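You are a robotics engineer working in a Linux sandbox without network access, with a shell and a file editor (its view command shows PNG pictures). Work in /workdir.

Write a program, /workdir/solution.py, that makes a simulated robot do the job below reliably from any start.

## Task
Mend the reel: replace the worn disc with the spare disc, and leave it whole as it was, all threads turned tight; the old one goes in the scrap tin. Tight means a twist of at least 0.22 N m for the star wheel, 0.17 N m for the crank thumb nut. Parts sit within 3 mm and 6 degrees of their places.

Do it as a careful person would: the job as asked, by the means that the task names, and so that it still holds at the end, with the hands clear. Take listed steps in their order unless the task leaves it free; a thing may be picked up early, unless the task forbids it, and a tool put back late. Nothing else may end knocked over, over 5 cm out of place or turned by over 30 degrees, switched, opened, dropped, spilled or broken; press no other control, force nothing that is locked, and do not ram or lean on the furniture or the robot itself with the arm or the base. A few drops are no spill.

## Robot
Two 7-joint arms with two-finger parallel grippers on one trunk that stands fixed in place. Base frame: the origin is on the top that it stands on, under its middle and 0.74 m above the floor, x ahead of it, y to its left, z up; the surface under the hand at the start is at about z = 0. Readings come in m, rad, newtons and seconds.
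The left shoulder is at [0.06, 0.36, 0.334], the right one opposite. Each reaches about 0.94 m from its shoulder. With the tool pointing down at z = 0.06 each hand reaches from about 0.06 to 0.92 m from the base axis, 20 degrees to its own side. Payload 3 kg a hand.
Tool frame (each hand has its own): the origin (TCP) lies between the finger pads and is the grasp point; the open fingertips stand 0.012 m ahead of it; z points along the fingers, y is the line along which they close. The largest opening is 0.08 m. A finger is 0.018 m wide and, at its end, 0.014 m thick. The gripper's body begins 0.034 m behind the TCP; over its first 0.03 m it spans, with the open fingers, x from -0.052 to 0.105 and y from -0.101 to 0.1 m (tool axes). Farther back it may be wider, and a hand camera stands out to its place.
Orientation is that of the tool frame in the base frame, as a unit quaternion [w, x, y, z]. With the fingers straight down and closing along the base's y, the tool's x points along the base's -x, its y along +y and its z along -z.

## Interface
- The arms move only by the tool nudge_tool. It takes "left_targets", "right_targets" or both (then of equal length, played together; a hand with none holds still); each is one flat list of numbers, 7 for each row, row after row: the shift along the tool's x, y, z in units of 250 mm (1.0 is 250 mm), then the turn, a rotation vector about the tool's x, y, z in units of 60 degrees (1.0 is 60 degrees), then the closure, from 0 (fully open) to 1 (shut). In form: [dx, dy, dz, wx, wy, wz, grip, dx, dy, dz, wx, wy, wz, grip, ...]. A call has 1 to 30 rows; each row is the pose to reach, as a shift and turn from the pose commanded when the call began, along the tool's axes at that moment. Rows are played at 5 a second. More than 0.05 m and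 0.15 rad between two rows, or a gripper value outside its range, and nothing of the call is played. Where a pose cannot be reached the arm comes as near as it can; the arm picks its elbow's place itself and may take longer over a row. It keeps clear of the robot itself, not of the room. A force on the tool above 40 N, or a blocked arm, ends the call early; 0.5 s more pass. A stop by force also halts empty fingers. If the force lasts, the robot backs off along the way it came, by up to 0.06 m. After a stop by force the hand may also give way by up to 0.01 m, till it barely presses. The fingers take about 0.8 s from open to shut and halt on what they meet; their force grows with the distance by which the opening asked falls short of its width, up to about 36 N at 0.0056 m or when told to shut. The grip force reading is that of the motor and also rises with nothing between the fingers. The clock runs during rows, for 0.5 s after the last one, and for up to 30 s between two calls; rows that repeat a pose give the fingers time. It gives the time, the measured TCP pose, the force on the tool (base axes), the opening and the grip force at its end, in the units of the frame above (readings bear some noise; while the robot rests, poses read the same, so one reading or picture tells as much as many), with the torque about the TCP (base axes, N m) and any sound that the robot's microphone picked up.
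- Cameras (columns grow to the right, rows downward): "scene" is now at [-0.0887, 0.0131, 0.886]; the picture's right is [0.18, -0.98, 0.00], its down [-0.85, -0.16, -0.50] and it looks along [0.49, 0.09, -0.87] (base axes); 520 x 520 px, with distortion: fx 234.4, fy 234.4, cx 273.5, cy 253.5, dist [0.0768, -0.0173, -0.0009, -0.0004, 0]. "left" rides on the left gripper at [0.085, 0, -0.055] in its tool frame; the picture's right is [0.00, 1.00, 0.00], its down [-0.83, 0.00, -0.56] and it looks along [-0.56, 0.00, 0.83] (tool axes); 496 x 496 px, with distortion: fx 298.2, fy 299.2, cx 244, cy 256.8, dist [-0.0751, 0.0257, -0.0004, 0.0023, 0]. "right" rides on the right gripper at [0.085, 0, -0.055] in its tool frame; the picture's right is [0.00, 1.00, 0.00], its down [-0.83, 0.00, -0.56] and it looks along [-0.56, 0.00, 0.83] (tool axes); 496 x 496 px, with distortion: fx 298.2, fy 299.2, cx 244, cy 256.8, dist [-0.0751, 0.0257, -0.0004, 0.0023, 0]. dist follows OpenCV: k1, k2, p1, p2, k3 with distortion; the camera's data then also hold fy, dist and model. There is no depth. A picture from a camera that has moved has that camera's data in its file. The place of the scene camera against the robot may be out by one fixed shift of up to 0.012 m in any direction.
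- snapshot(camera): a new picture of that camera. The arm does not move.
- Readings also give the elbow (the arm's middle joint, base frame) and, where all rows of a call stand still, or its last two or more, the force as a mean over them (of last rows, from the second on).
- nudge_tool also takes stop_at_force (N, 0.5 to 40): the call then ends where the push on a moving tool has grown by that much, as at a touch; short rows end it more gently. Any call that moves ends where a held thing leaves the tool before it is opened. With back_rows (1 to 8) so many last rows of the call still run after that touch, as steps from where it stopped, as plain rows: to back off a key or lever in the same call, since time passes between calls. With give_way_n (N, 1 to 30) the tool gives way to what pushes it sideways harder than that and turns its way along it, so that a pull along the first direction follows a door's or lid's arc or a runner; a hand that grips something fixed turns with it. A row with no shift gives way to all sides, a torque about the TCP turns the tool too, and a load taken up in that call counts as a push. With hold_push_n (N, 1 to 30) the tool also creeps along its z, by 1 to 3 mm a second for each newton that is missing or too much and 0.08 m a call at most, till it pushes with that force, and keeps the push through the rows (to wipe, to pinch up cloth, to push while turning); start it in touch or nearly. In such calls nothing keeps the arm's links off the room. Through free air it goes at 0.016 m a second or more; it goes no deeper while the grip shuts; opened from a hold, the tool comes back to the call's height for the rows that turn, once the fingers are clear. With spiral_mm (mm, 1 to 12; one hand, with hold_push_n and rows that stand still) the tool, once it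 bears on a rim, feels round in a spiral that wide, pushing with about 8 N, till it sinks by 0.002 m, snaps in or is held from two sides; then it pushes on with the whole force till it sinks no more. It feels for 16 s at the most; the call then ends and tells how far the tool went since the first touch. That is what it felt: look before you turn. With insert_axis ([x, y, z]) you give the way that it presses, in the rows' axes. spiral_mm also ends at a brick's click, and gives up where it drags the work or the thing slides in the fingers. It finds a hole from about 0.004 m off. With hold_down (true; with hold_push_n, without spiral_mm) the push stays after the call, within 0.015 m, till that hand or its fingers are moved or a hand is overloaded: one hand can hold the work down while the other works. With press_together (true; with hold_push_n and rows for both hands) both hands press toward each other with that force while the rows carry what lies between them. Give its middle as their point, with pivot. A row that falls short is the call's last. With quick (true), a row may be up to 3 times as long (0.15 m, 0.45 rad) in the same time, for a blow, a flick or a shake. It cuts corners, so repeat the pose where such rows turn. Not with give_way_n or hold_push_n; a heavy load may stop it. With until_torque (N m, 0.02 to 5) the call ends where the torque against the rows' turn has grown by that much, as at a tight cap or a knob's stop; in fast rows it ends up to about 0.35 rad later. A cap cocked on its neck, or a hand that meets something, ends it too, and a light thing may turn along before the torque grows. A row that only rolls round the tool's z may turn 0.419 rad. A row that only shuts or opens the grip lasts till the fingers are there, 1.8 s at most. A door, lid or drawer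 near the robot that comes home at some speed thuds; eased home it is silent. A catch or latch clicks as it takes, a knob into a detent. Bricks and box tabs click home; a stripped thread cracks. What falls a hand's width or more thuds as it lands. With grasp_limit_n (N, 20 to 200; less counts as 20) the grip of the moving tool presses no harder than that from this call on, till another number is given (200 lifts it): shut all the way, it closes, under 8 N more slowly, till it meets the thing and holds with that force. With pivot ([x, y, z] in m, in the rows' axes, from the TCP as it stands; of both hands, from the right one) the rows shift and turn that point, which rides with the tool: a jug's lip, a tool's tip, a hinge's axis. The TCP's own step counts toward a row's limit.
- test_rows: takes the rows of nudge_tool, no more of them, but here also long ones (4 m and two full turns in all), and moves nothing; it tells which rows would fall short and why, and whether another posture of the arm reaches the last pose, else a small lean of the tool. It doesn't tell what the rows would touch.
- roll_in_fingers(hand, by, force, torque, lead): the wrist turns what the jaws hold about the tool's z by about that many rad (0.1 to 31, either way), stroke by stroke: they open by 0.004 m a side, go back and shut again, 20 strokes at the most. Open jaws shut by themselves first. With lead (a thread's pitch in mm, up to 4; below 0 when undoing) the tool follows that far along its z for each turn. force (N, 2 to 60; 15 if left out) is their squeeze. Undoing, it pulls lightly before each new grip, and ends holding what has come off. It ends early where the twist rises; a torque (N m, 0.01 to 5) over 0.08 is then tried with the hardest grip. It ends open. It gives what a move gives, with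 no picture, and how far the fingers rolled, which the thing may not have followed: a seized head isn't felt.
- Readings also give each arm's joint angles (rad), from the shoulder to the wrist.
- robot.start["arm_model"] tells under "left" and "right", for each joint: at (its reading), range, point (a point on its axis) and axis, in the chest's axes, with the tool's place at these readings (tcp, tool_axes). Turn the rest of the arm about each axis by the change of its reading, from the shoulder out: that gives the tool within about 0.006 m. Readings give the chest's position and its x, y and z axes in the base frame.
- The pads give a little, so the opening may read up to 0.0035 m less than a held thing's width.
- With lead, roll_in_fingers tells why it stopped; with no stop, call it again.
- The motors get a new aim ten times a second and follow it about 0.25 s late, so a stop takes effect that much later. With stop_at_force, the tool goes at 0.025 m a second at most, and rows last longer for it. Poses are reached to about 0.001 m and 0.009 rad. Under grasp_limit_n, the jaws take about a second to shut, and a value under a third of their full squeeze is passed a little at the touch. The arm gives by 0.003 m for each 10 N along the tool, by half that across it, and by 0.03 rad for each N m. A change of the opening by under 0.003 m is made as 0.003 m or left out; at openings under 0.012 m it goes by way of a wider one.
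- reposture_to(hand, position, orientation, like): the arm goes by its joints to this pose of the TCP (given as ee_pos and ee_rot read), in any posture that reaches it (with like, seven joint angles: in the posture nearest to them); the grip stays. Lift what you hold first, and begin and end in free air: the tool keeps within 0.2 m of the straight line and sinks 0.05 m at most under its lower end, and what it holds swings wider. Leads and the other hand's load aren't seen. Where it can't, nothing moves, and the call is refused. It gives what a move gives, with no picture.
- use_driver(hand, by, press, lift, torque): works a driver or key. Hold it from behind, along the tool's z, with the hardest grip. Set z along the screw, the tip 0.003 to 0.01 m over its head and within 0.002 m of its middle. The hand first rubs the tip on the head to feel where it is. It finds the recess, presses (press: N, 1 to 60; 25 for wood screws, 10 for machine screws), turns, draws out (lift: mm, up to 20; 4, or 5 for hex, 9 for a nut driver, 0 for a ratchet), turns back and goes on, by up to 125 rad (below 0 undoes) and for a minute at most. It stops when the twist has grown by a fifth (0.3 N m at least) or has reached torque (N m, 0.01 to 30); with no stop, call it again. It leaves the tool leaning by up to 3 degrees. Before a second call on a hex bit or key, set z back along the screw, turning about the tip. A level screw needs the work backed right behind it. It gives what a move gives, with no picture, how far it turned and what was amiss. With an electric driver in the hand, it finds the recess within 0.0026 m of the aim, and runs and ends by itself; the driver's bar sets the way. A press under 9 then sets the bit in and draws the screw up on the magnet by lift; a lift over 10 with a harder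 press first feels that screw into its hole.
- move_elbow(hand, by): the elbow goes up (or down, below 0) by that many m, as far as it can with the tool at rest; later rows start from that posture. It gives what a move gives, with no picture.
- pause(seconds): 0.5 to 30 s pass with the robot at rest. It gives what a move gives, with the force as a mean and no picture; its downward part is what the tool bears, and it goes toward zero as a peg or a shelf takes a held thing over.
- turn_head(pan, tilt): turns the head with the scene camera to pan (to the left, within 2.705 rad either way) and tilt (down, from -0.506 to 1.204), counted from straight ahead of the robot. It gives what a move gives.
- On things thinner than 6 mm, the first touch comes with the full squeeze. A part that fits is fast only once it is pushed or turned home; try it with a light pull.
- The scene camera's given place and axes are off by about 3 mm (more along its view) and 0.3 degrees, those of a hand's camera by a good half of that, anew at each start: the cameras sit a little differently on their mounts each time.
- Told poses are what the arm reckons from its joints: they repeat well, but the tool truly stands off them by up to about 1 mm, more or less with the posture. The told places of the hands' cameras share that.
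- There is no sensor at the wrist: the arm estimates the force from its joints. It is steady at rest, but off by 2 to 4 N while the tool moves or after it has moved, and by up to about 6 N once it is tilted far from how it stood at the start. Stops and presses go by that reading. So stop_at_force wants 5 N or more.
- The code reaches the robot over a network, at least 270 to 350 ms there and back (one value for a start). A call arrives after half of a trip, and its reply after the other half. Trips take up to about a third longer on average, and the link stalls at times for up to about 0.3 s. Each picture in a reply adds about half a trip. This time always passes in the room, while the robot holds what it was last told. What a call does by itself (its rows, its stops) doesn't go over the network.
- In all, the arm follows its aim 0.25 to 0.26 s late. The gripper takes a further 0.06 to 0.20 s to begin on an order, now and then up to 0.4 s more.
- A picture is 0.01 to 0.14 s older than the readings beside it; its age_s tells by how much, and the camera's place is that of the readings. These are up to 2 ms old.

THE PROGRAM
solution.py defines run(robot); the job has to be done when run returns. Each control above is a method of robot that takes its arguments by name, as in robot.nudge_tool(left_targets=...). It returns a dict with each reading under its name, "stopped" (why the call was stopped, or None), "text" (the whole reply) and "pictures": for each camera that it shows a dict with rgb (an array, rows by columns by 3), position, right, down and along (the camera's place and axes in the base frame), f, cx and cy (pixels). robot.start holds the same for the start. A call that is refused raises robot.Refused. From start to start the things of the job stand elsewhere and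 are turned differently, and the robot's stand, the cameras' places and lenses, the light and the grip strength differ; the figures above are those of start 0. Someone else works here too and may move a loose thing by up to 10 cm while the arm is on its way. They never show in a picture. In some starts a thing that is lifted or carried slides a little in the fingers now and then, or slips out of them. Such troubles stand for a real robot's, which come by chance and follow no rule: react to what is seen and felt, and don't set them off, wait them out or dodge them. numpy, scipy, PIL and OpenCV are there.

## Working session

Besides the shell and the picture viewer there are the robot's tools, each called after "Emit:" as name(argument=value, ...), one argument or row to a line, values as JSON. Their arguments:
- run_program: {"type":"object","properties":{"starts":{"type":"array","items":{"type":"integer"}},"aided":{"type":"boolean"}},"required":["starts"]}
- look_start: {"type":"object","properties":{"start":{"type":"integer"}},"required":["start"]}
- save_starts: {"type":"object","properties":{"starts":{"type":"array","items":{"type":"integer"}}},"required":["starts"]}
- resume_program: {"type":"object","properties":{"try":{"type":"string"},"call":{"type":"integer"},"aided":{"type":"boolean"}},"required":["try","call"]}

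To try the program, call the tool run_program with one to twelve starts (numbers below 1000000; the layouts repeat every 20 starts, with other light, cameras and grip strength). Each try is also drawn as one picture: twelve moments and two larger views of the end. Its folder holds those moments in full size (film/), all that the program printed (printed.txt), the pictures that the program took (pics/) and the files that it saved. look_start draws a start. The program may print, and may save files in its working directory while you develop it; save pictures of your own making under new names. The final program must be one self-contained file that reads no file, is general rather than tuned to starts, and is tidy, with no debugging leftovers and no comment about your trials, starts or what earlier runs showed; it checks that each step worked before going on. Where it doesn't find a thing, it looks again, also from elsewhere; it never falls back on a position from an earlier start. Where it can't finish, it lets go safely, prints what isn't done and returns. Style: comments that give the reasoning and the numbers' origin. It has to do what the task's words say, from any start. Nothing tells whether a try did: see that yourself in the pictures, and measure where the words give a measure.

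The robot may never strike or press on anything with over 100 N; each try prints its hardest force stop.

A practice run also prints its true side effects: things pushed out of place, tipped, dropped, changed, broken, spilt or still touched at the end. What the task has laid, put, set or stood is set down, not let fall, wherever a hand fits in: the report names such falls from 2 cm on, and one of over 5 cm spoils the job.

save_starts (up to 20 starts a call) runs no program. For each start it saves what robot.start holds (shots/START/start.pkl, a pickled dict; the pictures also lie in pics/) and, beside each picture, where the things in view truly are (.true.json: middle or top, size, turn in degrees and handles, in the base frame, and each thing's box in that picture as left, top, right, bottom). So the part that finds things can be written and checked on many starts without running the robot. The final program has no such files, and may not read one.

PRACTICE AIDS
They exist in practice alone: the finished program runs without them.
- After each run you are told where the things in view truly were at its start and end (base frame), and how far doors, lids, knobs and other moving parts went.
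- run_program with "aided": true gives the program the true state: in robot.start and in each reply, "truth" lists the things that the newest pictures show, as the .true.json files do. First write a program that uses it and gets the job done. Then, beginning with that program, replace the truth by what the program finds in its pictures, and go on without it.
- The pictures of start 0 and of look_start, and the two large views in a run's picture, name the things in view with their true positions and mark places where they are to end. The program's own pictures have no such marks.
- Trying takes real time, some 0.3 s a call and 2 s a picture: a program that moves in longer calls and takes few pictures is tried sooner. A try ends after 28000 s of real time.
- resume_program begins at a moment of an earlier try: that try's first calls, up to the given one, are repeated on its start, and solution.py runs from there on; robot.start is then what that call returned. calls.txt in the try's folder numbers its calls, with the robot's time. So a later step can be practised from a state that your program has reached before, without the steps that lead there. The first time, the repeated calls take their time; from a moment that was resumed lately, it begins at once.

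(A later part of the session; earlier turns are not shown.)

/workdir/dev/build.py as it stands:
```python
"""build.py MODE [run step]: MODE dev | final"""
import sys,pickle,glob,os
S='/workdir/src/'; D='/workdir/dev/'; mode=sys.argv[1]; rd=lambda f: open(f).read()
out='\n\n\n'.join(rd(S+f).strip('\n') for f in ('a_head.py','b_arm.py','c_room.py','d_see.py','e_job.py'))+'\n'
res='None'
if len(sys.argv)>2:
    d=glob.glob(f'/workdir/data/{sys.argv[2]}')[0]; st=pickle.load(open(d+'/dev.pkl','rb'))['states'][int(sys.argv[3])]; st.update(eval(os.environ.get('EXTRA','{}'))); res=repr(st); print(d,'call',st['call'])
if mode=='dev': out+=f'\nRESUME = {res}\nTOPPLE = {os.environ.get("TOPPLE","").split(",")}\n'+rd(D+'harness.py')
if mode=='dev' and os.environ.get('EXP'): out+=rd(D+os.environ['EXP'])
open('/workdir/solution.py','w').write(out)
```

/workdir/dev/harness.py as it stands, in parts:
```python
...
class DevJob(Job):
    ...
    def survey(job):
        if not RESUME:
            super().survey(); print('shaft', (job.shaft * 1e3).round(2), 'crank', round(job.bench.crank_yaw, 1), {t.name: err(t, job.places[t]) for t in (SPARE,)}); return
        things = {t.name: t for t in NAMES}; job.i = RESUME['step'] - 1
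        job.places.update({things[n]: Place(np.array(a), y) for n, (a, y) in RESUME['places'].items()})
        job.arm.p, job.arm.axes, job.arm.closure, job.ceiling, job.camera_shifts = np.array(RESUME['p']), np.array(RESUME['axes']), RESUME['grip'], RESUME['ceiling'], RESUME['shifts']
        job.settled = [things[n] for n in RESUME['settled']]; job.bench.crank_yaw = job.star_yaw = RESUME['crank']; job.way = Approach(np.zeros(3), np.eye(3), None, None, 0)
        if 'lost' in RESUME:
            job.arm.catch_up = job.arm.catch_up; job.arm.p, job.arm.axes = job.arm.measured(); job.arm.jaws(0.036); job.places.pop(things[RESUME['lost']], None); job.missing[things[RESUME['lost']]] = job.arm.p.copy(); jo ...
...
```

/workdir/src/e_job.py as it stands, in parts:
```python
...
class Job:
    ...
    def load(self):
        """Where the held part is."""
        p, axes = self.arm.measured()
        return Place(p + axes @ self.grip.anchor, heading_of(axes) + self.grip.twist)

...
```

```bash
cd /workdir; cat src/a_head.py src/b_arm.py
```

```text
"""Mend the trolling reel: swap the worn drag disc for the spare and build the reel up again.

The stack on the shaft is, from the top: thumb nut, crank, star wheel, sleeve, cover, pressure
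plate, worn disc. The right hand takes these off one by one and stands them on the bench, lays the
worn disc in the tin, and puts the spare disc and the others back in reverse order.

Lengths are in m and angles in degrees, except in the outline models, which are drawn in mm.
"""
from collections import Counter
from copy import copy
from dataclasses import dataclass, replace
from functools import cached_property
from itertools import islice, tee
from operator import itemgetter

import cv2
import numpy as np
from scipy.spatial.transform import Rotation

MM = 0.001
UP = np.array([0.0, 0.0, 1.0])


class Trouble(Exception):
    """A step did not work; the text says which."""


class Lost(Trouble):
    """The part in the hand has left the fingers, or is stuck where they must leave it."""


def spin(angle):
    """Rotation about the vertical, counter-clockwise from above."""
    return Rotation.from_euler('z', angle, degrees=True).as_matrix()


def wrap(angle, period=360.0):
    return (angle + period / 2) % period - period / 2


def bearing(v):
    return float(np.degrees(np.arctan2(v[1], v[0])))


def hand_axes(heading, tilt=0.0):
    """Tool axes with the camera on the side `heading`, the fingers leaning `tilt` that way."""
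    lean = Rotation.from_euler('y', tilt, degrees=True).as_matrix()
    return spin(heading) @ np.diag([1.0, -1.0, -1.0]) @ lean


def heading_of(axes):
    return bearing(axes[:, 1]) + 90.0


def tilt_of(axes):
    return float(np.degrees(np.arcsin(axes[2, 0])))


def circle(x, y, radius, count=24):
    a = np.arange(count) * 2 * np.pi / count
    return np.c_[x + radius * np.cos(a), y + radius * np.sin(a)]


def box(x0, x1, y0, y1):
    return np.array([[x0, y0], [x1, y0], [x1, y1], [x0, y1]], float)


# ---------------------------------------------------------------------------------------------
# The things. Sizes and heights are measured on the reel; its frame has the origin on the bench
# under the shaft, x toward the crank's knob and y toward the black foot.

STUD_TOP = 0.176    # tip of the shaft
HOVER = 0.34        # for swings: the leaflet's 0.265, the fingers, and 0.05 that a swing may sink
TIN_FLOOR = 0.004
TIN_OPENING = 0.054
PADS = np.array([0.0, 0.0, 0.003])        # their middle, in tool axes
CAMERA = np.array([0.085, 0.0, -0.055])
ANY_HEADING = range(0, 360, 30)
# The palm would meet the tip of the shaft before upright fingers reach the lowest four parts.
# Leaning this much it passes the shaft by 20 mm and still clears the bench.
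LEAN = 45.0
BACK_LEAN = -25.0   # the other way round, this leaves the camera 11 mm over the bench
ANY_LEAN = (0, 15, 30, -12, BACK_LEAN, LEAN)
# Upright pads reach 9 mm below their middle and leaning ones 12.8 mm. Each grip leaves 1 to 3 mm to
# whatever the part rests on.
LEANING_PADS = 0.0138
MID_REACH = np.array([0.45, -0.15, 0.0])    # where the right hand can turn and lean most freely


@dataclass(frozen=True, eq=False)
class Grip:
    """How the hand holds a part."""
    at: tuple               # the point of the part that is midway between the pads
    width: float            # what the jaws read on it
    opening: float          # jaws while passing it
    tilt: float = 0.0       # lean of the hand
    twist: float = 0.0      # the part's direction less the hand's heading

    @property
    def anchor(self):
        """The middle of the part's underside, in tool axes."""
        return PADS - hand_axes(-self.twist, self.tilt).T @ self.at

    def shifted(self, off):
        """The same with the part this far from there, in tool axes."""
        return replace(self, at=self.at - hand_axes(-self.twist, self.tilt) @ off)

    def varied(self, tilt, turn=0.0):
        """The same with another lean, or from another side."""
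        x, y, z = self.at
        return replace(self, at=(x, y, max(z, LEANING_PADS) if tilt else z), tilt=tilt, twist=self.twist + turn)


@dataclass(frozen=True, eq=False)
class Thing:
    name: str
    solids: list            # (footprint in mm, top in mm), for keeping clear of it
    seat: float = 0.0       # height of its underside on the reel
    grip: Grip = None       # the one that it needs there
    period: float = 0.0     # it looks the same after this turn; 0 for round things
    upright: object = None  # if this is a part that has fallen over: the part as it should stand,
    release: Grip = None    # and how to let go of it so that it does

    @property
    def radius(self):
        return max(np.linalg.norm(outline, axis=1).max() for outline, _ in self.solids) * MM

    @property
    def height(self):
        return self.solids[0][1] * MM

    def other_grips(self):
        """Grips that will do just to move it. The crank's knob would be in the way of a leaning palm."""
        turns = {0: [0], 180: [0, 90]}.get(self.period, [0, 180])
        return [self.grip.varied(tilt, turn) for tilt in ([0] if self is CRANK else ANY_LEAN) for turn in turns]


def round_solid(radius, top):
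    return [(circle(0, 0, radius), top)]


DISC_GRIP = Grip((0, 0, LEANING_PADS), 0.045, 0.060, LEAN)
NUT = Thing('thumb nut', round_solid(13, 16), 0.169, Grip((0, 0, 0.012), 0.024, 0.033))
CRANK = Thing('crank', [(box(-41, 66, -11, 11), 23), (circle(55, 0, 11), 38)], 0.161,
              Grip((0, 0, 0.0105), 0.022, 0.036), period=360)
# One pad takes an arm's tip (28 mm out) and the other sits in the notch opposite (18 mm out).
# That grip locks by its shape, whereas a grip on two tips slides off under torque.
STAR = Thing('star wheel', round_solid(29, 11), 0.149, Grip((0.0044, 0, 0.0105), 0.045, 0.076, twist=-90), period=72)
SLEEVE = Thing('sleeve', round_solid(9, 16), 0.133, Grip((0, 0, 0.012), 0.017, 0.032))
COVER = Thing('cover', round_solid(28, 36), 0.097, Grip((0, 0, 0.015), 0.055, 0.070, LEAN))
PLATE = Thing('pressure plate', round_solid(23, 16), 0.105, DISC_GRIP)
WORN = Thing('worn disc', round_solid(23, 9), 0.096, DISC_GRIP)
SPARE = Thing('spare disc', round_solid(23, 9), 0.096, DISC_GRIP)
STACK = (NUT, CRANK, STAR, SLEEVE, COVER, PLATE, WORN)
REBUILD = (SPARE, PLATE, COVER, SLEEVE, STAR, CRANK, NUT)
SMALL = (NUT, SLEEVE)


@dataclass(frozen=True)
class Thread:
    start: float    # height of the part's underside where the thread takes it
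    slack: float    # it has got there if it is less than this above; the last ledge is just over that
    length: float   # turn from there to the seat; both threads are right-handed
    sweep: float    # turn of one stroke
    tight: float    # twist that the task asks for, N m


# Round the nut the fingers have 36 degrees either way between the crank's knob and counterweight.
# The star's stroke is three of its five arms, so that every grip is the same.
THREADS = {NUT: Thread(0.174, 1.5 * MM, 1915, 72, 0.17), STAR: Thread(0.157, 3 * MM, 2170, 216, 0.22)}

REEL = Thing('reel', [(box(-75, 75, -45, 117), 14), (circle(0, 18, 54), 89),
                      (box(-45, 45, 60, 100), 92), (circle(0, 0, 26), 96), (circle(0, 0, 6), 176)],
             period=360)
TIN = Thing('scrap tin', [(box(x0, x1, y0, y1), 28) for x0, x1, y0, y1 in (
    (-55, 55, -45, -42), (-55, 55, 42, 45), (-55, -52, -45, 45), (52, 55, -45, 45))], period=180)
# The leaflet is an A3 sheet that leans back on a prop: 193 mm deep, its top edge 265 mm high.
LEAFLET = Thing('leaflet', [(box(-212, 212, y, 98), min(268, 2 * (y + 108))) for y in range(-98, 36, 7)],
                period=360)


@dataclass
class Place:
    """Where a thing is: the middle of its underside, and its direction."""
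    at: np.ndarray
    yaw: float = 0.0


# ---------------------------------------------------------------------------------------------
# Moving the arm

class Arm:
    """One arm. Rows count from the pose last commanded, which the robot does not tell, and under
    load that is not the measured one; so it is kept here, as `p` and `axes`."""

    def __init__(self, robot, side):
        self.robot, self.side, self.reply = robot, side, robot.start
        self.p, self.axes = self.measured()
        self.closure = 0.0
        model = robot.start['arm_model'][side]
        chest = np.array(robot.start['chest position'])
        self.rest = np.array(model['at'])
        self.limits = np.array(model['range'])
        self.joints = np.array(model['point']) + chest
        self.hinges = np.array(model['axis']) / np.linalg.norm(model['axis'], axis=1)[:, None]
        self.rest_tcp = np.array(model['tcp']) + chest
        self.rest_axes = Rotation.from_matrix(np.array(model['tool_axes']).T).as_matrix()

    def read(self, name):
        return self.reply[f'{self.side}_{name}']

    def measured(self):
        w, x, y, z = self.read('ee_rot')
        return np.array(self.read('ee_pos')), Rotation.from_quat([x, y, z, w]).as_matrix()

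    def catch_up(self):
        """After a stop, the robot goes on from the measured pose."""
        self.p, self.axes = self.measured()
        if 'left the tool' in (self.reply['stopped'] or ''):
            raise Lost('a part slipped out of the fingers')

    def forward(self, angles):
        """TCP, tool axes, and a point on and the direction of each joint's axis."""
        turn, shift, points, hinges = np.eye(3), np.zeros(3), [], []
        for joint, hinge, angle in zip(self.joints, self.hinges, angles - self.rest):
            points.append(turn @ joint + shift)
            hinges.append(turn @ hinge)
            step = cv2.Rodrigues(hinges[-1] * angle)[0]
            turn, shift = step @ turn, step @ (shift - points[-1]) + points[-1]
        return turn @ self.rest_tcp + shift, turn @ self.rest_axes, np.array(points), np.array(hinges)

    def easy_heading(self, p):
        """The heading at which the last joint is in the middle of its range."""
        return bearing(p - self.joints[0]) + 225.0

    def winding(self, p, axes):
        """The heading, counted such that a turn from one to another keeps the last joint in range."""
        return self.easy_heading(p) + wrap(heading_of(axes) - self.easy_heading(p))

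    def posture(self, p, axes, angles=None):
        """Elbow-up joint angles for a pose, 0.15 rad inside their limits; None if there are none."""
        low, high = self.limits[:, 0] + 0.15, self.limits[:, 1] - 0.15
        if angles is None:
            roll = self.limits[6].mean() - np.radians(wrap(heading_of(axes) - self.easy_heading(p)))
            angles = np.array([np.radians(bearing(p - self.joints[0])), 0.1, 0, 2.1, 0, 1.0, roll])
        for step in range(40):
            tcp, now, points, hinges = self.forward(angles)
            miss = np.r_[p - tcp, 0.3 * cv2.Rodrigues(axes @ now.T)[0].ravel()]
            jacobian = np.r_[np.cross(hinges, tcp - points).T, 0.3 * hinges.T]
            inverse = jacobian.T @ np.linalg.inv(jacobian @ jacobian.T + 1e-4 * np.eye(6))
            change = inverse @ miss
            if step < 28:
                # The spare freedom keeps the elbow over the arm and the joints off their limits.
                wish = 0.5 * (np.maximum(0, low + 0.3 - angles) - np.maximum(0, angles - high + 0.3))
                wish[2] -= 0.3 * angles[2]
                change += wish - inverse @ jacobian @ wish
            angles = np.clip(angles + change * min(1, 0.4 / (np.abs(change).max() + 1e-9)), low, high)
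        # Nothing is known of the room beside the robot, so the arm stays within its stand's width.
        inside = points[:, 1].min() > self.joints[0, 1] - 0.09
        return angles if inside and np.linalg.norm(miss) < 0.5 * MM else None

    def rows(self, poses):
        rows, last = [], np.zeros(3)
        for p, axes, closure in poses:
            turn = Rotation.from_matrix(self.axes.T @ axes).as_rotvec()
            if np.linalg.norm(turn - last) > np.pi:     # past half a turn, go on the same way round
                turn *= 1 - 2 * np.pi / np.linalg.norm(turn)
            rows += np.r_[self.axes.T @ (p - self.p) / 0.25, turn / (np.pi / 3), closure].tolist()
            last = turn
        return rows

    def play(self, poses, **options):
        """Go through (TCP, axes, closure) poses; False if one of the options ended that early."""
        for first in range(0, len(poses), 30):
            batch = poses[first:first + 30]
            self.reply = self.robot.nudge_tool(**{f'{self.side}_targets': self.rows(batch)}, **options)
            goal, axes, self.closure = batch[-1]
            stop = self.reply['stopped']
            if not stop:
                self.p, self.axes = goal, axes
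                if np.linalg.norm(self.measured()[0] - goal) > 0.008:
                    self.catch_up()
                    raise Trouble('the arm fell short of a pose')
                continue
            if "row's line" in stop:
                way = (goal - self.p) / (np.linalg.norm(goal - self.p) + 1e-9)
                self.p = self.p + way * (way @ (self.measured()[0] - self.p))
            else:
                self.catch_up()
            if not options or 'limit' in stop or 'blocked' in stop:
                raise Trouble(f'the arm was {stop}')
            return False
        return True

    def line(self, p, step, start=None):
        start = self.p if start is None else start
        count = max(1, int(np.ceil(np.linalg.norm(p - start) / step)))
        return [(point, self.axes, self.closure) for point in np.linspace(start, p, count + 1)[1:]]

    def move(self, p):
        """Straight through free air. The arm lags by a row, so the last one is given twice."""
        poses = self.line(p, 0.04)
        self.play(poses + poses[-1:])

    def steer(self, p, axes):
        """A short move with a turn about the vertical."""
        turn = wrap(heading_of(axes) - heading_of(self.axes))
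        count = int(max(abs(turn) / 8, np.linalg.norm(p - self.p) / 0.04)) + 1
        poses = [(self.p + (p - self.p) * i / count, spin(turn * i / count) @ self.axes, self.closure)
                 for i in range(1, count + 1)]
        self.play(poses + poses[-1:])

    def feel(self, z, force=5.0, step=4 * MM):
        """Straight up or down to height z; False if something was met on the way."""
        return self.play(self.line(np.r_[self.p[:2], z], step), stop_at_force=force)

    def touch_down(self, z):
        """The same down to where something should bear. At 20 mm a second that would be a knock of
        40 N, so from 5 mm over it to 5 mm under it the hand goes at a third of that."""
        near = np.r_[self.p[:2], min(z + 5 * MM, self.p[2])]
        self.play(self.line(near, 4 * MM) + self.line(np.r_[near[:2], z - 5 * MM], 1.5 * MM, near), stop_at_force=5)

    def push(self, way, poses, **options):
        """Go through these poses while pushing lightly up or down."""
        self.reply = self.robot.nudge_tool(**{f'{self.side}_targets': self.rows(poses[:30])}, **options,
                                           hold_push_n=6, insert_axis=(self.axes.T @ way).tolist())
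        self.catch_up()

    def spiral(self, way):
        """Feel round on a ledge till the held part gets past it."""
        self.push(way, [(self.p, self.axes, self.closure)] * 2, spiral_mm=3)

    def rise(self, z):
        if self.p[2] < z - MM:
            self.move(np.r_[self.p[:2], z])

    def jaws(self, opening):
        self.play([(self.p, self.axes, 1 - opening / 0.08)])
        return self.read('opening')

    def swing(self, p, axes, angles, halvings=2):
        """To a pose by the joints. This also ends any drift of the elbow and of the kept pose. Where
        the robot refuses a wide swing, the same way is gone in shorter legs."""
        x, y, z, w = Rotation.from_matrix(axes).as_quat().tolist()
        try:
            self.reply = self.robot.reposture_to(
                hand=self.side, position=p.tolist(), orientation=[w, x, y, z], like=angles.tolist())
        except self.robot.Refused:
            half = (self.read('joint angles') + angles) / 2
            return (halvings > 0 and self.swing(*self.forward(half)[:2], half, halvings - 1)
                    and self.swing(p, axes, angles, halvings - 1))
        if self.reply['stopped'] or np.linalg.norm(self.measured()[0] - p) > 0.005:
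            self.catch_up()
            return False
        self.p, self.axes = p, axes
        return True

    def unwind(self):
        """Rows that turn the hand wind the upper arm round, so that an even swing from there would dip
        far. High over everything, the robot may find its own way back to the usual posture."""
        if abs(self.read('joint angles')[2]) > 1 and self.p[2] > HOVER - MM:
            usual = self.posture(self.p, self.axes)
            if usual is not None:
                self.swing(self.p, self.axes, usual, halvings=0)

    def can_follow(self, poses):
        """Whether these poses are clear of the robot's own body and limits; it tests 30 at most."""
        rows = self.rows(poses[:-1:len(poses) // 30 + 1] + poses[-1:])
        return 'every row is in reach' in self.robot.test_rows(**{f'{self.side}_targets': rows})['text']

    def roll(self, angle):
        """Round the tool's own upright axis, where rows may be 24 degrees."""
        count = int(np.ceil(abs(angle) / 23))
        return [(self.p, spin(angle * i / count) @ self.axes, self.closure) for i in range(1, count + 1)]

    def orbit(self, centre, angle, climb):
        """Round an upright thread through `centre`; rows that also shift may turn 8.6 degrees."""
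        poses = []
        for a in np.linspace(0, angle, int(np.ceil(abs(angle) / 8)) + 1)[1:]:
            p = centre + spin(a) @ (self.p - centre) + UP * climb * a / angle
            poses.append((p, spin(a) @ self.axes, self.closure))
        return poses
```

```bash
cd /workdir; cat src/c_room.py
```

```text
# ---------------------------------------------------------------------------------------------
# Keeping clear of things

def block(xs, ys, zs, step):
    """Points on the faces of a box given in mm."""
    grid = np.stack(np.meshgrid(*[np.linspace(a, b, int(np.ceil((b - a) / step)) + 1)
                                  for a, b in (xs, ys, zs)]), -1).reshape(-1, 3)
    return grid[((grid == grid.min(0)) | (grid == grid.max(0))).any(1)] * MM


# The gripper's body in tool axes, from its data sheet and from pictures of it: palm, motor
# housing, box, camera with its bracket, and the wrist with its round end.
BODY = np.vstack([block((-21, 21), (-102, 102), (-64, -34), 10),
                  block((-33, 33), (-102, 102), (-105, -64), 14),
                  block((-53, -28), (-35, 35), (-86, -47), 10),
                  block((74, 114), (-24, 24), (-86, -49), 10),
                  block((30, 80), (-24, 24), (-90, -68), 12),
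                  block((-46, 46), (-46, 46), (-200, -105), 16),
                  *(np.c_[circle(0, 0, 45), np.full(24, z)] * MM for z in range(-260, -200, 15))])
# A finger, counted from its pad's face: it is 14 mm thick at the pad and stands 26 mm out higher up.
FINGER_POINTS = MM * np.array([(x, y, z) for z in range(12, -37, -4) for x in (-9.5, -3, 3, 9.5)
                               for y in np.linspace(0, np.interp(-z, [4, 25], [14.5, 26]), 5)])


def hand_points(*openings):
    """The hand in tool axes, with the fingers at each of these openings."""
    return np.vstack([BODY, *((FINGER_POINTS + [0, opening / 2, 0]) * [1, side, 1]
                              for opening in openings for side in (-1, 1))])


def leans_down_to(part):
    """The leans at which the fingertips get below a part's top before the hand meets the bench, each
    with the height of the pads then. Past 55 degrees the camera no longer overhangs them."""
    for tilt in (*ANY_LEAN, 55, 62, 70):
        low = 1.5 * MM - ((hand_points(0) - PADS) @ hand_axes(0, tilt).T)[:, 2].min()
        if low < part.height + 0.01:
            yield tilt, low


def footprints(thing, place):
    return [(outline * MM @ spin(place.yaw)[:2, :2].T + place.at[:2], place.at[2] + top * MM)
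            for outline, top in thing.solids]


class HeightMap:
    """The height of whatever stands on the bench, grown by a margin. The hand comes down from
    above, so a pose that is over the map has a clear way to it as well."""
    CELL, CORNER, SIZE = 2 * MM, np.array([-0.3, -0.8]), 800
    # The robot's post and the feet of its two arms, with the left arm's shoulder.
    ROBOT = [(circle(0, 0, 0.06), 1.0), (circle(0.06, 0.36, 0.14), 0.45), (circle(0.06, -0.36, 0.12), 0.2)]

    def __init__(self, places, margin):
        self.top = np.full((self.SIZE, self.SIZE), -4 * MM, np.float32)   # fingers may touch the bench
        solids = self.ROBOT + [s for thing, place in places.items() for s in footprints(thing, place)]
        for outline, top in sorted(solids, key=lambda solid: solid[1]):
            cv2.fillPoly(self.top, [self.cells(outline)], float(top + margin / 2))
        across = 2 * round(margin / self.CELL) + 1
        self.top = cv2.dilate(self.top, cv2.getStructuringElement(cv2.MORPH_ELLIPSE, (across, across)))

    def cells(self, points):
        return np.clip(np.rint((points[..., :2] - self.CORNER) / self.CELL), 0, self.SIZE - 1).astype(np.int32)

    def depths(self, points):
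        """How far each point is under the map."""
        cells = self.cells(points)
        return self.top[cells[:, 1], cells[:, 0]] - points[:, 2]

    def clears(self, points):
        return self.depths(points).max() < 0

    @cached_property
    def distances(self):
        return cv2.distanceTransform((self.top < 0).astype(np.uint8), cv2.DIST_L2, 5) * self.CELL

    def room(self, spots):
        """Distance from each spot to the nearest thing."""
        cells = self.cells(spots)
        return self.distances[cells[..., 1], cells[..., 0]]

    def crowding(self, starts, ends, radius):
        """The lengths of straight ways for a part, counted up to sevenfold where it passes near things."""
        near = np.maximum(0, 1 - self.room(np.linspace(starts, ends, 40)) / (radius + 0.04))
        return np.linalg.norm((ends - starts)[:, :2], axis=1) * (1 + 6 * near.mean(0))


def grid(xs, ys, step, z=0.0):
    return np.array([(x, y, z) for x in np.arange(*xs, step) for y in np.arange(*ys, step)])


def arm_points(arm, angles):
    """The underside of the wrist and the forearm, as balls of 65 mm radius. The forearm reaches
    the wrist from one side, 70 mm along the sixth joint's axis."""
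    _, _, joints, hinges = arm.forward(angles)
    forearm = joints[4] + np.array([(0, 0.07), (-0.06, 0.06), (-0.12, 0.05), (-0.18, 0.03)]) @ hinges[4:6]
    balls = np.vstack([forearm, np.linspace(joints[4], joints[6], 4)])
    shell = np.vstack([np.c_[circle(0, 0, r), np.full(24, -np.sqrt(0.065 ** 2 - r ** 2))]
                       for r in (0.01, 0.028, 0.045, 0.057, 0.065)])     # so close that the shaft cannot pass between
    return (balls[:, None] + shell).reshape(-1, 3)


@dataclass
class Approach:
    """A hand pose, the point above it from where the hand comes down, and the joint angles there."""
    p: np.ndarray
    axes: np.ndarray
    above: np.ndarray
    angles: np.ndarray
    ease: float     # rad to the nearest joint limit, less if the hand cannot start from high up


def easiest(ways):
    return sorted(filter(None, ways), key=lambda way: -way.ease)


class Bench:
    """What stands where, and where that leaves room for the hand."""

    def __init__(self, arm):
        self.arm, self.places = arm, {}
        self.crank_yaw = None   # as it was found, and is to be left
        self.troubled = []      # approaches that came to nothing

    def on_reel(self, part):
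        """Whether a part is on the shaft."""
        place = self.places.get(part)
        return bool(place and place.at[2] > 0.09 and np.linalg.norm((place.at - self.places[REEL].at)[:2]) < 0.005)

    def in_tin(self, part):
        place, tin = self.places.get(part), self.places.get(TIN)
        return bool(place and tin and (np.abs((place.at - tin.at) @ spin(tin.yaw)) < [0.045, 0.035, 0.01]).all())

    def heights(self, margin, but=None):
        return HeightMap({t: place for t, place in self.places.items() if t is not but}, margin)

    def approach(self, heights, at, heading, grip):
        """The pose that holds a part at this point, if the hand can come down to it."""
        def posture(p, start=None):
            angles = self.arm.posture(p, axes, start)
            return angles if angles is not None and heights.clears(arm_points(self.arm, angles)) else None

        axes = hand_axes(heading, grip.tilt)
        p = at - axes @ grip.anchor
        low = posture(p) if heights.clears(p + hand_points(grip.opening, grip.width) @ axes.T) else None
        if low is None:
            return None
        # Near its own foot the arm cannot lift the hand far without throwing the elbow back.
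        for z in (HOVER, 0.28, 0.22, 0.16):
            above = np.r_[p[:2], max(p[2], z)]
            high = posture(above, low)
            if high is not None:
                # With the upper arm wound past a quarter turn the elbow hangs, so that is a limit too.
                play = min(np.abs(np.array([low, high])[:, :, None] - self.arm.limits).min(), 1.7 - abs(high[2]))
                return Approach(p, axes, above, high, play - (HOVER - z))
        return None

    def clear_swing(self, start, end):
        """Whether the hand, with 15 mm more for a load, passes over everything between two postures.
        These may themselves be within the margin, if the way from them leaves it at once or steadily."""
        heights, hand, inside = self.heights(0.02), hand_points(0.08), []
        for angles in np.linspace(start, end, 25):
            p, axes = self.arm.forward(angles)[:2]
            points = np.vstack([p + hand @ axes.T - 0.015 * UP, arm_points(self.arm, angles)])
            inside.append((heights.depths(points) > 0).sum())
        if all(inside):
            return False
        ends = [counts[:counts.index(0)] for counts in (inside, inside[::-1])]
        return sum(map(sum, ends)) == sum(inside) and all(len(end) < 4 or max(end) == end[0] for end in ends)

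    def road(self, corners, load, heights):
        """Poses that take the hand and a load (points in tool axes) through these corners, each an
        (x, y, heading, tilt), no higher than the things on the way demand. None if the arm cannot."""
        arm, stations = self.arm, corners[:1]
        for start, end in zip(corners, corners[1:]):
            shift, turn = np.linalg.norm((end - start).reshape(2, 2), axis=1)
            stations += list(np.linspace(start, end, int(np.ceil(max(shift / 0.02, turn / 8))) + 1)[1:])
        level_poses = [(np.array([x, y, 0]), hand_axes(heading, tilt)) for x, y, heading, tilt in stations]
        hand = np.vstack([hand_points(arm.read('opening')), load])
        # 45 mm is over any loose thing, wherever it may have been moved.
        needed = np.array([max(heights.depths(cloud).max() + 6 * MM, 0.045 - cloud[:, 2].min())
                           for cloud in (p + hand @ axes.T for p, axes in level_poses)])
        needed[0] = max(needed[0], arm.p[2])
        poses, angles = [], np.array(arm.read('joint angles'))
        for row, (p, axes) in enumerate(level_poses):
            # The arm cuts corners, so each height is kept a row longer; then 40 mm a row.
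            p = p + UP * (needed - 0.04 * np.maximum(0, np.abs(np.arange(len(needed)) - row) - 1)).max()
            angles = arm.posture(p, axes, angles)
            if angles is None or not heights.clears(arm_points(arm, angles)):
                return None
            poses.append((p, axes, arm.closure))
        return poses

    def low_road(self, way, load, radius):
        """A road to above a pose, with one bend to keep the load over open bench. The hand turns
        before, along or after it, wherever it can do that lowest."""
        arm, bare, heights = self.arm, self.heights(0), self.heights(0.016)
        bends = self.surface(radius)
        bend = bends[np.argmin(bare.crowding(arm.p, bends, radius) + bare.crowding(bends, way.p, radius))]
        first, last = ([arm.winding(p, axes), tilt_of(axes)] for p, axes in ((arm.p, arm.axes), (way.p, way.axes)))
        for points in ([arm.p, arm.p, bend, way.p, way.p], [arm.p, arm.p, way.p, way.p]):
            roads = [self.road([np.r_[p[:2], first if i < turned else last] for i, p in enumerate(points)],
                               load, heights) for turned in range(1, len(points))]
            if any(roads):
                return min(filter(None, roads), key=lambda poses: sum(p[2] ** 2 for p, _, _ in poses))
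        return None

    def fitting(self, part):
        """The grip for the reel. The crank is held with the camera on the knob's side, where it sees its
        direction best, unless the wrist then lacks the 40 degrees either way that the nut needs."""
        if part is CRANK and abs(wrap(self.crank_yaw - self.arm.easy_heading(self.places[REEL].at))) > 115:
            return part.grip.varied(0, 180)
        return part.grip

    def at_reel(self, part, grip, headings):
        """Ways to hold a part at its seat. The grips are laid out to fit the reel and its stack."""
        heights = HeightMap({t: place for t, place in self.places.items() if t is LEAFLET}, 0.02)
        at = self.places[REEL].at + part.seat * UP
        return easiest(self.approach(heights, at, heading, grip) for heading in headings)

    def on_bench(self, part, grip):
        """Ways to take a part from the bench, first those that leave a wide berth."""
        place = self.places[part]
        headings = place.yaw - grip.twist + np.arange(0, 360, part.period or 10)
        for margin, ease in ((0.016, 0.4), (0.005, 0.0)):
            heights = self.heights(margin, but=part)
            ways = easiest(self.approach(heights, place.at, heading, grip) for heading in headings)
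            yield from (way for way in ways if way.ease > ease)

    def surface(self, radius):
        """Spots where a part is surely on the bench. The robot stands square on it, so it reaches as
        far to the sides as the robot's two feet, and as far ahead as anything stands on it."""
        ahead = max(outline[:, 0].max() for thing, place in self.places.items()
                    for outline, _ in footprints(thing, place))
        return grid((0.18, min(ahead, 0.8) - radius), (-0.36, 0.29), 0.02)

    def spots(self, heights, radius):
        """Free spots, the best first: close to other things so as to save room, but away from the
        arm's foot, and from the tin and the spare disc, round which the leaning hand needs some 0.17 m."""
        spots = self.surface(radius)
        room = heights.room(spots)
        cost = room + 0.3 * np.linalg.norm(spots - self.places[REEL].at, axis=1) + 0.2 * spots[:, 1]
        for thing in (TIN, SPARE):
            if thing in self.places and not self.on_reel(thing):
                cost += 4 * np.maximum(0, 0.17 - np.linalg.norm(spots - self.places[thing].at, axis=1))
        cost += 4 * np.maximum(0, 0.27 - np.linalg.norm((spots - self.arm.joints[0])[:, :2], axis=1))
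        for way in self.troubled[-2:]:      # something may have been moved there
            cost += np.linalg.norm((spots - way.p)[:, :2], axis=1) < 0.1
        return [spots[i] for i in np.argsort(cost) if room[i] > radius + 0.02]

    def parkings(self, part, grip, retake):
        """Ways to stand a part on the bench so that the grip `retake` can get it again."""
        for margin, ease in ((0.016, 0.45), (0.007, 0.2)):
            heights = self.heights(margin)

            def ways(spot, headings, grip):
                return [way for way in easiest(self.approach(heights, spot, heading, grip) for heading in headings)
                        if way.ease > ease]

            spots = self.spots(heights, part.radius)
            if part.upright:    # it may roll, and the hand has to come from both sides
                spots.sort(key=lambda spot: np.linalg.norm(spot - MID_REACH) - 3 * min(heights.room(spot), 0.1))
            for spot in spots:
                again = ways(spot, range(0, 360, 20), retake)
                headings = [heading_of(way.axes) + retake.twist - grip.twist for way in again]
                if again and not part.period and retake.tilt != grip.tilt:
                    headings = range(0, 360, 20)
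                yield from ways(spot, headings, grip)[:1]

    def tall_things(self):
        return HeightMap({t: place for t, place in self.places.items() if t in (REEL, LEAFLET) or self.on_reel(t)},
                         3 * MM)

    def way_out(self, part):
        """Up to 60 mm of the shortest free way for a part to the tin's middle if it is in there, or else
        to where it has 40 mm of room all round and the palm's half width to anything tall."""
        at, bare, tall = self.places[part].at, self.heights(0, but=part), self.tall_things()
        spots = [spot for spot in self.spots(bare, part.radius + 0.02)
                 if tall.room(spot) > 0.1 and np.linalg.norm(spot - at) > 0.03]
        spots = np.array([self.places[TIN].at] if self.in_tin(part) else spots or [MID_REACH])
        shift = (spots[bare.crowding(at, spots, 0).argmin()] - at) * [1, 1, 0]
        return shift * min(1, 0.06 / (np.linalg.norm(shift) + 1e-9))

    def pinches(self, part, opening):
        """Ways to get the jaws round a part from any side at all."""
        at, heights = self.places[part].at, self.heights(4 * MM)
        for tilt, low in leans_down_to(part):
            wide = Grip((0, 0, max(low, part.height / 2)), opening, opening, tilt)
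            yield from easiest(self.approach(heights, at, heading, wide) for heading in range(0, 360, 10))

    def touches(self, part, shift):
        """Ways to put the shut fingertips on a part, 16 mm up or so, and to shift it."""
        at, tall = self.places[part].at, self.tall_things()
        for tilt, low in leans_down_to(part):
            tips = Grip((0, 0, max(low, 0.028)), 0, 0, tilt)
            yield from easiest(self.approach(tall, at + shift, heading, tips) and self.approach(tall, at, heading, tips)
                               for heading in range(0, 360, 10))

    def into_tin(self, grip):
        """Ways to lay a disc in the tin. The rim may keep a leaning hand a little above the
        floor; the jaws then open by only 4 mm a side, or they would wedge the tin."""
        tin, heights, grip = self.places[TIN], self.heights(4 * MM), replace(grip, opening=TIN_OPENING)
        for gap, ease in ((0, 0.4), (4, 0.4), (8, 0.4), (0, 0), (4, 0), (8, 0), (12, 0)):
            ways = easiest(self.approach(heights, tin.at + spin(heading) @ [ahead, 0, TIN_FLOOR + gap * MM],
                                         heading, grip)
                           for heading in tin.yaw + np.arange(0, 360, 10) for ahead in (0, 10 * MM))
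            yield from (way for way in ways if way.ease > ease)

    def slants(self, at):
        """Ways to have a point in the middle of the picture, 0.19 m off, with the fingers upright."""
        heights, bare = self.heights(0.016), self.heights(0)
        camera = Grip((0, 0, 0), 0.08, 0.08).shifted(CAMERA - PADS + 0.19 * np.array([-0.56, 0, 0.83]))
        ways = easiest(self.approach(heights, at, heading, camera) for heading in ANY_HEADING)
        return sorted(ways, key=lambda way: not bare.clears(np.linspace(at, way.p + way.axes @ CAMERA, 12)[1:]))

    def overlooks(self, at, height):
        """Ways to have the camera look straight down on a point from that height, as it does at a lean
        of 34. If there are none, it draws back toward a high point in the middle of the arm's reach."""
        heights, camera = self.heights(0.03), Grip((0, 0, 0), 0.08, 0.08, 34).shifted(CAMERA - PADS)
        for eye in np.linspace(np.r_[at[:2], height], MID_REACH + max(height, 0.5) * UP, 7):
            ways = easiest(self.approach(heights, eye, heading, camera) for heading in ANY_HEADING)
            if ways:
                return ways
        return []
```

```bash
cd /workdir/dev; sed -i 's/things = {t.name: t for t in NAMES};/things = {t.name: t for t in [*NAMES, *FALLEN]};/' harness.py; python - <<'E'
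import pickle
s=pickle.load(open('/workdir/data/055_start200/dev.pkl','rb'))['states']
for k,v in s.items(): print(k,v['call'],{n:[round(x,3) for x in a[0]] for n,a in v['places'].items()} if k>=11 else '')
E
cat ../data/055_start200/printed.txt | tail -40; python build.py dev 055_start200 12; ls ../runs | tail -15
```

```text
0 32 
1 151 
2 178 
3 239 
4 256 
5 274 
6 293 
8 316 
9 337 
10 366 
11 388 {'leaflet': [0.574, 0.191, 0.0], 'reel': [0.352, 0.099, 0.0], 'scrap tin': [0.418, -0.176, 0.0], 'thumb nut': [0.261, 0.198, 0.0], 'crank': [0.428, -0.012, 0.0], 'star wheel': [0.341, 0.239, 0.0], 'sleeve': [0.581, -0.12, 0.0], 'cover': [0.602, -0.2, 0.0], 'spare disc': [0.352, 0.099, 0.096], 'pressure plate': [0.352, 0.099, 0.105]}
12 430 {'leaflet': [0.574, 0.191, 0.0], 'reel': [0.352, 0.099, 0.0], 'scrap tin': [0.418, -0.176, 0.0], 'thumb nut': [0.26, 0.199, 0.0], 'crank': [0.428, -0.012, 0.0], 'star wheel': [0.341, 0.239, 0.0], 'sleeve': [0.579, -0.119, 0.0], 'spare disc': [0.352, 0.099, 0.096], 'pressure plate': [0.352, 0.099, 0.105], 'fallen cover': [0.592, -0.046, 0.0]}
13 438 {'leaflet': [0.574, 0.191, 0.0], 'reel': [0.352, 0.099, 0.0], 'scrap tin': [0.418, -0.176, 0.0], 'thumb nut': [0.26, 0.199, 0.0], 'crank': [0.428, -0.012, 0.0], 'star wheel': [0.341, 0.239, 0.0], 'sleeve': [0.579, -0.117, 0.0], 'spare disc': [0.352, 0.099, 0.096], 'pressure plate': [0.352, 0.099, 0.105], 'fallen cover': [0.593, -0.045, 0.0]}
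14 445 {'leaflet': [0.574, 0.191, 0.0], 'reel': [0.352, 0.099, 0.0], 'scrap tin': [0.418, -0.177, 0.0], 'thumb nut': [0.261, 0.199, 0.0], 'crank': [0.428, -0.012, 0.0], 'star wheel': [0.342, 0.24, 0.0], 'sleeve': [0.579, -0.117, 0.0], 'spare disc': [0.352, 0.099, 0.096], 'pressure plate': [0.352, 0.099, 0.105], 'fallen cover': [0.593, -0.046, 0.0]}
15 452 {'leaflet': [0.574, 0.191, 0.0], 'reel': [0.352, 0.099, 0.0], 'scrap tin': [0.418, -0.177, 0.0], 'thumb nut': [0.26, 0.198, 0.0], 'crank': [0.428, -0.012, 0.0], 'star wheel': [0.34, 0.239, 0.0], 'sleeve': [0.579, -0.118, 0.0], 'spare disc': [0.352, 0.099, 0.096], 'pressure plate': [0.352, 0.099, 0.105], 'fallen cover': [0.593, -0.046, 0.0]}
16 459 {'leaflet': [0.574, 0.191, 0.0], 'reel': [0.352, 0.099, 0.0], 'scrap tin': [0.418, -0.176, 0.0], 'thumb nut': [0.259, 0.199, 0.0], 'crank': [0.428, -0.012, 0.0], 'star wheel': [0.34, 0.239, 0.0], 'sleeve': [0.579, -0.118, 0.0], 'spare disc': [0.352, 0.099, 0.096], 'pressure plate': [0.352, 0.099, 0.105], 'fallen cover': [0.593, -0.045, 0.0]}
17 466 {'leaflet': [0.574, 0.191, 0.0], 'reel': [0.352, 0.099, 0.0], 'scrap tin': [0.418, -0.176, 0.0], 'thumb nut': [0.261, 0.199, 0.0], 'crank': [0.428, -0.012, 0.0], 'star wheel': [0.342, 0.239, 0.0], 'sleeve': [0.579, -0.118, 0.0], 'spare disc': [0.352, 0.099, 0.096], 'pressure plate': [0.352, 0.099, 0.105], 'fallen cover': [0.593, -0.046, 0.0]}
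18 473 {'leaflet': [0.574, 0.191, 0.0], 'reel': [0.352, 0.099, 0.0], 'scrap tin': [0.418, -0.176, 0.0], 'thumb nut': [0.261, 0.199, 0.0], 'crank': [0.428, -0.012, 0.0], 'star wheel': [0.341, 0.239, 0.0], 'sleeve': [0.58, -0.117, 0.0], 'spare disc': [0.352, 0.099, 0.096], 'pressure plate': [0.352, 0.099, 0.105], 'fallen cover': [0.593, -0.045, 0.0]}
19 480 {'leaflet': [0.574, 0.191, 0.0], 'reel': [0.352, 0.099, 0.0], 'scrap tin': [0.418, -0.176, 0.0], 'thumb nut': [0.26, 0.199, 0.0], 'crank': [0.428, -0.012, 0.0], 'star wheel': [0.341, 0.239, 0.0], 'sleeve': [0.58, -0.118, 0.0], 'spare disc': [0.352, 0.099, 0.096], 'pressure plate': [0.352, 0.099, 0.105], 'fallen cover': [0.593, -0.045, 0.0]}
20 487 {'leaflet': [0.574, 0.191, 0.0], 'reel': [0.352, 0.099, 0.0], 'scrap tin': [0.418, -0.176, 0.0], 'thumb nut': [0.26, 0.199, 0.0], 'crank': [0.428, -0.012, 0.0], 'star wheel': [0.341, 0.239, 0.0], 'sleeve': [0.579, -0.117, 0.0], 'spare disc': [0.352, 0.099, 0.096], 'pressure plate': [0.352, 0.099, 0.105], 'fallen cover': [0.594, -0.045, 0.0]}
21 494 {'leaflet': [0.574, 0.191, 0.0], 'reel': [0.352, 0.099, 0.0], 'scrap tin': [0.417, -0.176, 0.0], 'thumb nut': [0.26, 0.199, 0.0], 'crank': [0.428, -0.012, 0.0], 'star wheel': [0.341, 0.239, 0.0], 'sleeve': [0.579, -0.117, 0.0], 'spare disc': [0.352, 0.099, 0.096], 'pressure plate': [0.352, 0.099, 0.105], 'fallen cover': [0.593, -0.045, 0.0]}
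  SLIP 402 [ 0.536 -0.124  0.118] nudge_tool
Setback: a part slipped out of the fingers
  at ['11 fit cover c388 t962 sp2'] call 402
    likeliest cover snap 53 z 0.48 [[0.26, 0.21], [0.32, 0.3], [0.32, 0.22]]  true [ 0.589 -0.047 -0.007]
    likeliest cover snap 54 z 0.48 [[0.24, 0.23], [0.34, 0.3], [0.3, 0.24]]  true [ 0.589 -0.047 -0.007]
    likeliest cover snap 55 z 0.48 [[0.19, 0.19], [0.3, 0.3], [0.21, 0.2]]  true [ 0.589 -0.047 -0.007]
    likeliest cover snap 56 z 0.48 [[0.21, 0.16], [0.32, 0.31], [0.24, 0.19]]  true [ 0.589 -0.047 -0.007]
    likeliest fallen cover snap 57 z 0.48 [[0.2, 0.19], [0.42, 0.36], [0.24, 0.22]] [-0.69 -0.79] err [2.8 3.4 7. ] 88.9 tilt 90
    likeliest fallen cover snap 58 z 0.30 [[0.14], [0.44], [0.17]] [-0.59 -0.76] err [2.8 1.1 7. ] 90.7 tilt 90
  recovered 430 {'drag cover': ([0.589, -0.047, 0.028], 90), 'reel crank': ([0.426, -0.027, 0.025], 7)}
Setback: the hand cannot get at the fallen cover
  at ['12 stand_up fallen cover c430 t1062 sp2'] call 430
  recovered 438 {'drag cover': ([0.589, -0.047, 0.028], 90), 'reel crank': ([0.426, -0.027, 0.025], 7)}
Setback: the hand cannot get at the fallen cover
  at ['13 stand_up fallen cover c438 t1079 sp2'] call 438
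  recovered 445 {'drag cover': ([0.589, -0.047, 0.028], 90), 'reel crank': ([0.426, -0.027, 0.025], 7)}
Setback: the hand cannot get at the fallen cover
  at ['14 stand_up fallen cover c445 t1091 sp2'] call 445
  recovered 452 {'drag cover': ([0.589, -0.047, 0.028], 90), 'reel crank': ([0.426, -0.027, 0.025], 7)}
Setback: the hand cannot get at the fallen cover
  at ['15 stand_up fallen cover c452 t1104 sp2'] call 452
  recovered 459 {'drag cover': ([0.589, -0.047, 0.028], 90), 'reel crank': ([0.426, -0.027, 0.025], 7)}
Setback: the hand cannot get at the fallen cover
  at ['16 stand_up fallen cover c459 t1118 sp2'] call 459
  recovered 466 {'drag cover': ([0.589, -0.047, 0.028], 90), 'reel crank': ([0.426, -0.027, 0.025], 7)}
Setback: the hand cannot get at the fallen cover
  at ['17 stand_up fallen cover c466 t1130 sp2'] call 466
  recovered 473 {'drag cover': ([0.589, -0.047, 0.028], 90), 'reel crank': ([0.426, -0.027, 0.025], 7)}
Setback: the hand cannot get at the fallen cover
  at ['18 stand_up fallen cover c473 t1144 sp2'] call 473
  recovered 480 {'drag cover': ([0.589, -0.047, 0.028], 90), 'reel crank': ([0.426, -0.027, 0.025], 7)}
Setback: the hand cannot get at the fallen cover
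  at ['19 stand_up fallen cover c480 t1156 sp2'] call 480
  recovered 487 {'drag cover': ([0.589, -0.047, 0.028], 90), 'reel crank': ([0.426, -0.027, 0.025], 7)}
Setback: the hand cannot get at the fallen cover
  at ['20 stand_up fallen cover c487 t1168 sp2'] call 487
    find sleeve snap 75 score 0.29 moved [-0.5 -0.5] 0.0 err [-0.3 -1.   0. ] -0.0 tilt 0
  recovered 494 {'drag cover': ([0.589, -0.047, 0.028], 90), 'reel crank': ([0.426, -0.027, 0.025], 7)}
Stopped, as the hand cannot get at the fallen cover. Not in place: cover, sleeve, star wheel, crank, thumb nut.
END ['21 stand_up fallen cover c494 t1180 sp2'] calls 495 t 1186.1 cpu 255 elbow y -0.3762 shaft [352.25  99.5 ] low {'leaflet': 0.69, 'thumb nut': 0.35, 'crank': 0.46, 'scrap tin': 0.41, 'spare disc': 0.37, 'star wheel': 0.52, 'sleeve': 0.29, 'cover': 0.6, 'pressure plate': 0.55, 'worn disc': 0.74, 'fallen cover': 0.59}
/workdir/data/055_start200 call 430
052_start204
053_start207
054_start207
055_start200
055_start203
055_start204
055_start209
055_start212
055_start213
055_start214
055_start215
055_start216
055_start217
055_start218
055_start219
```

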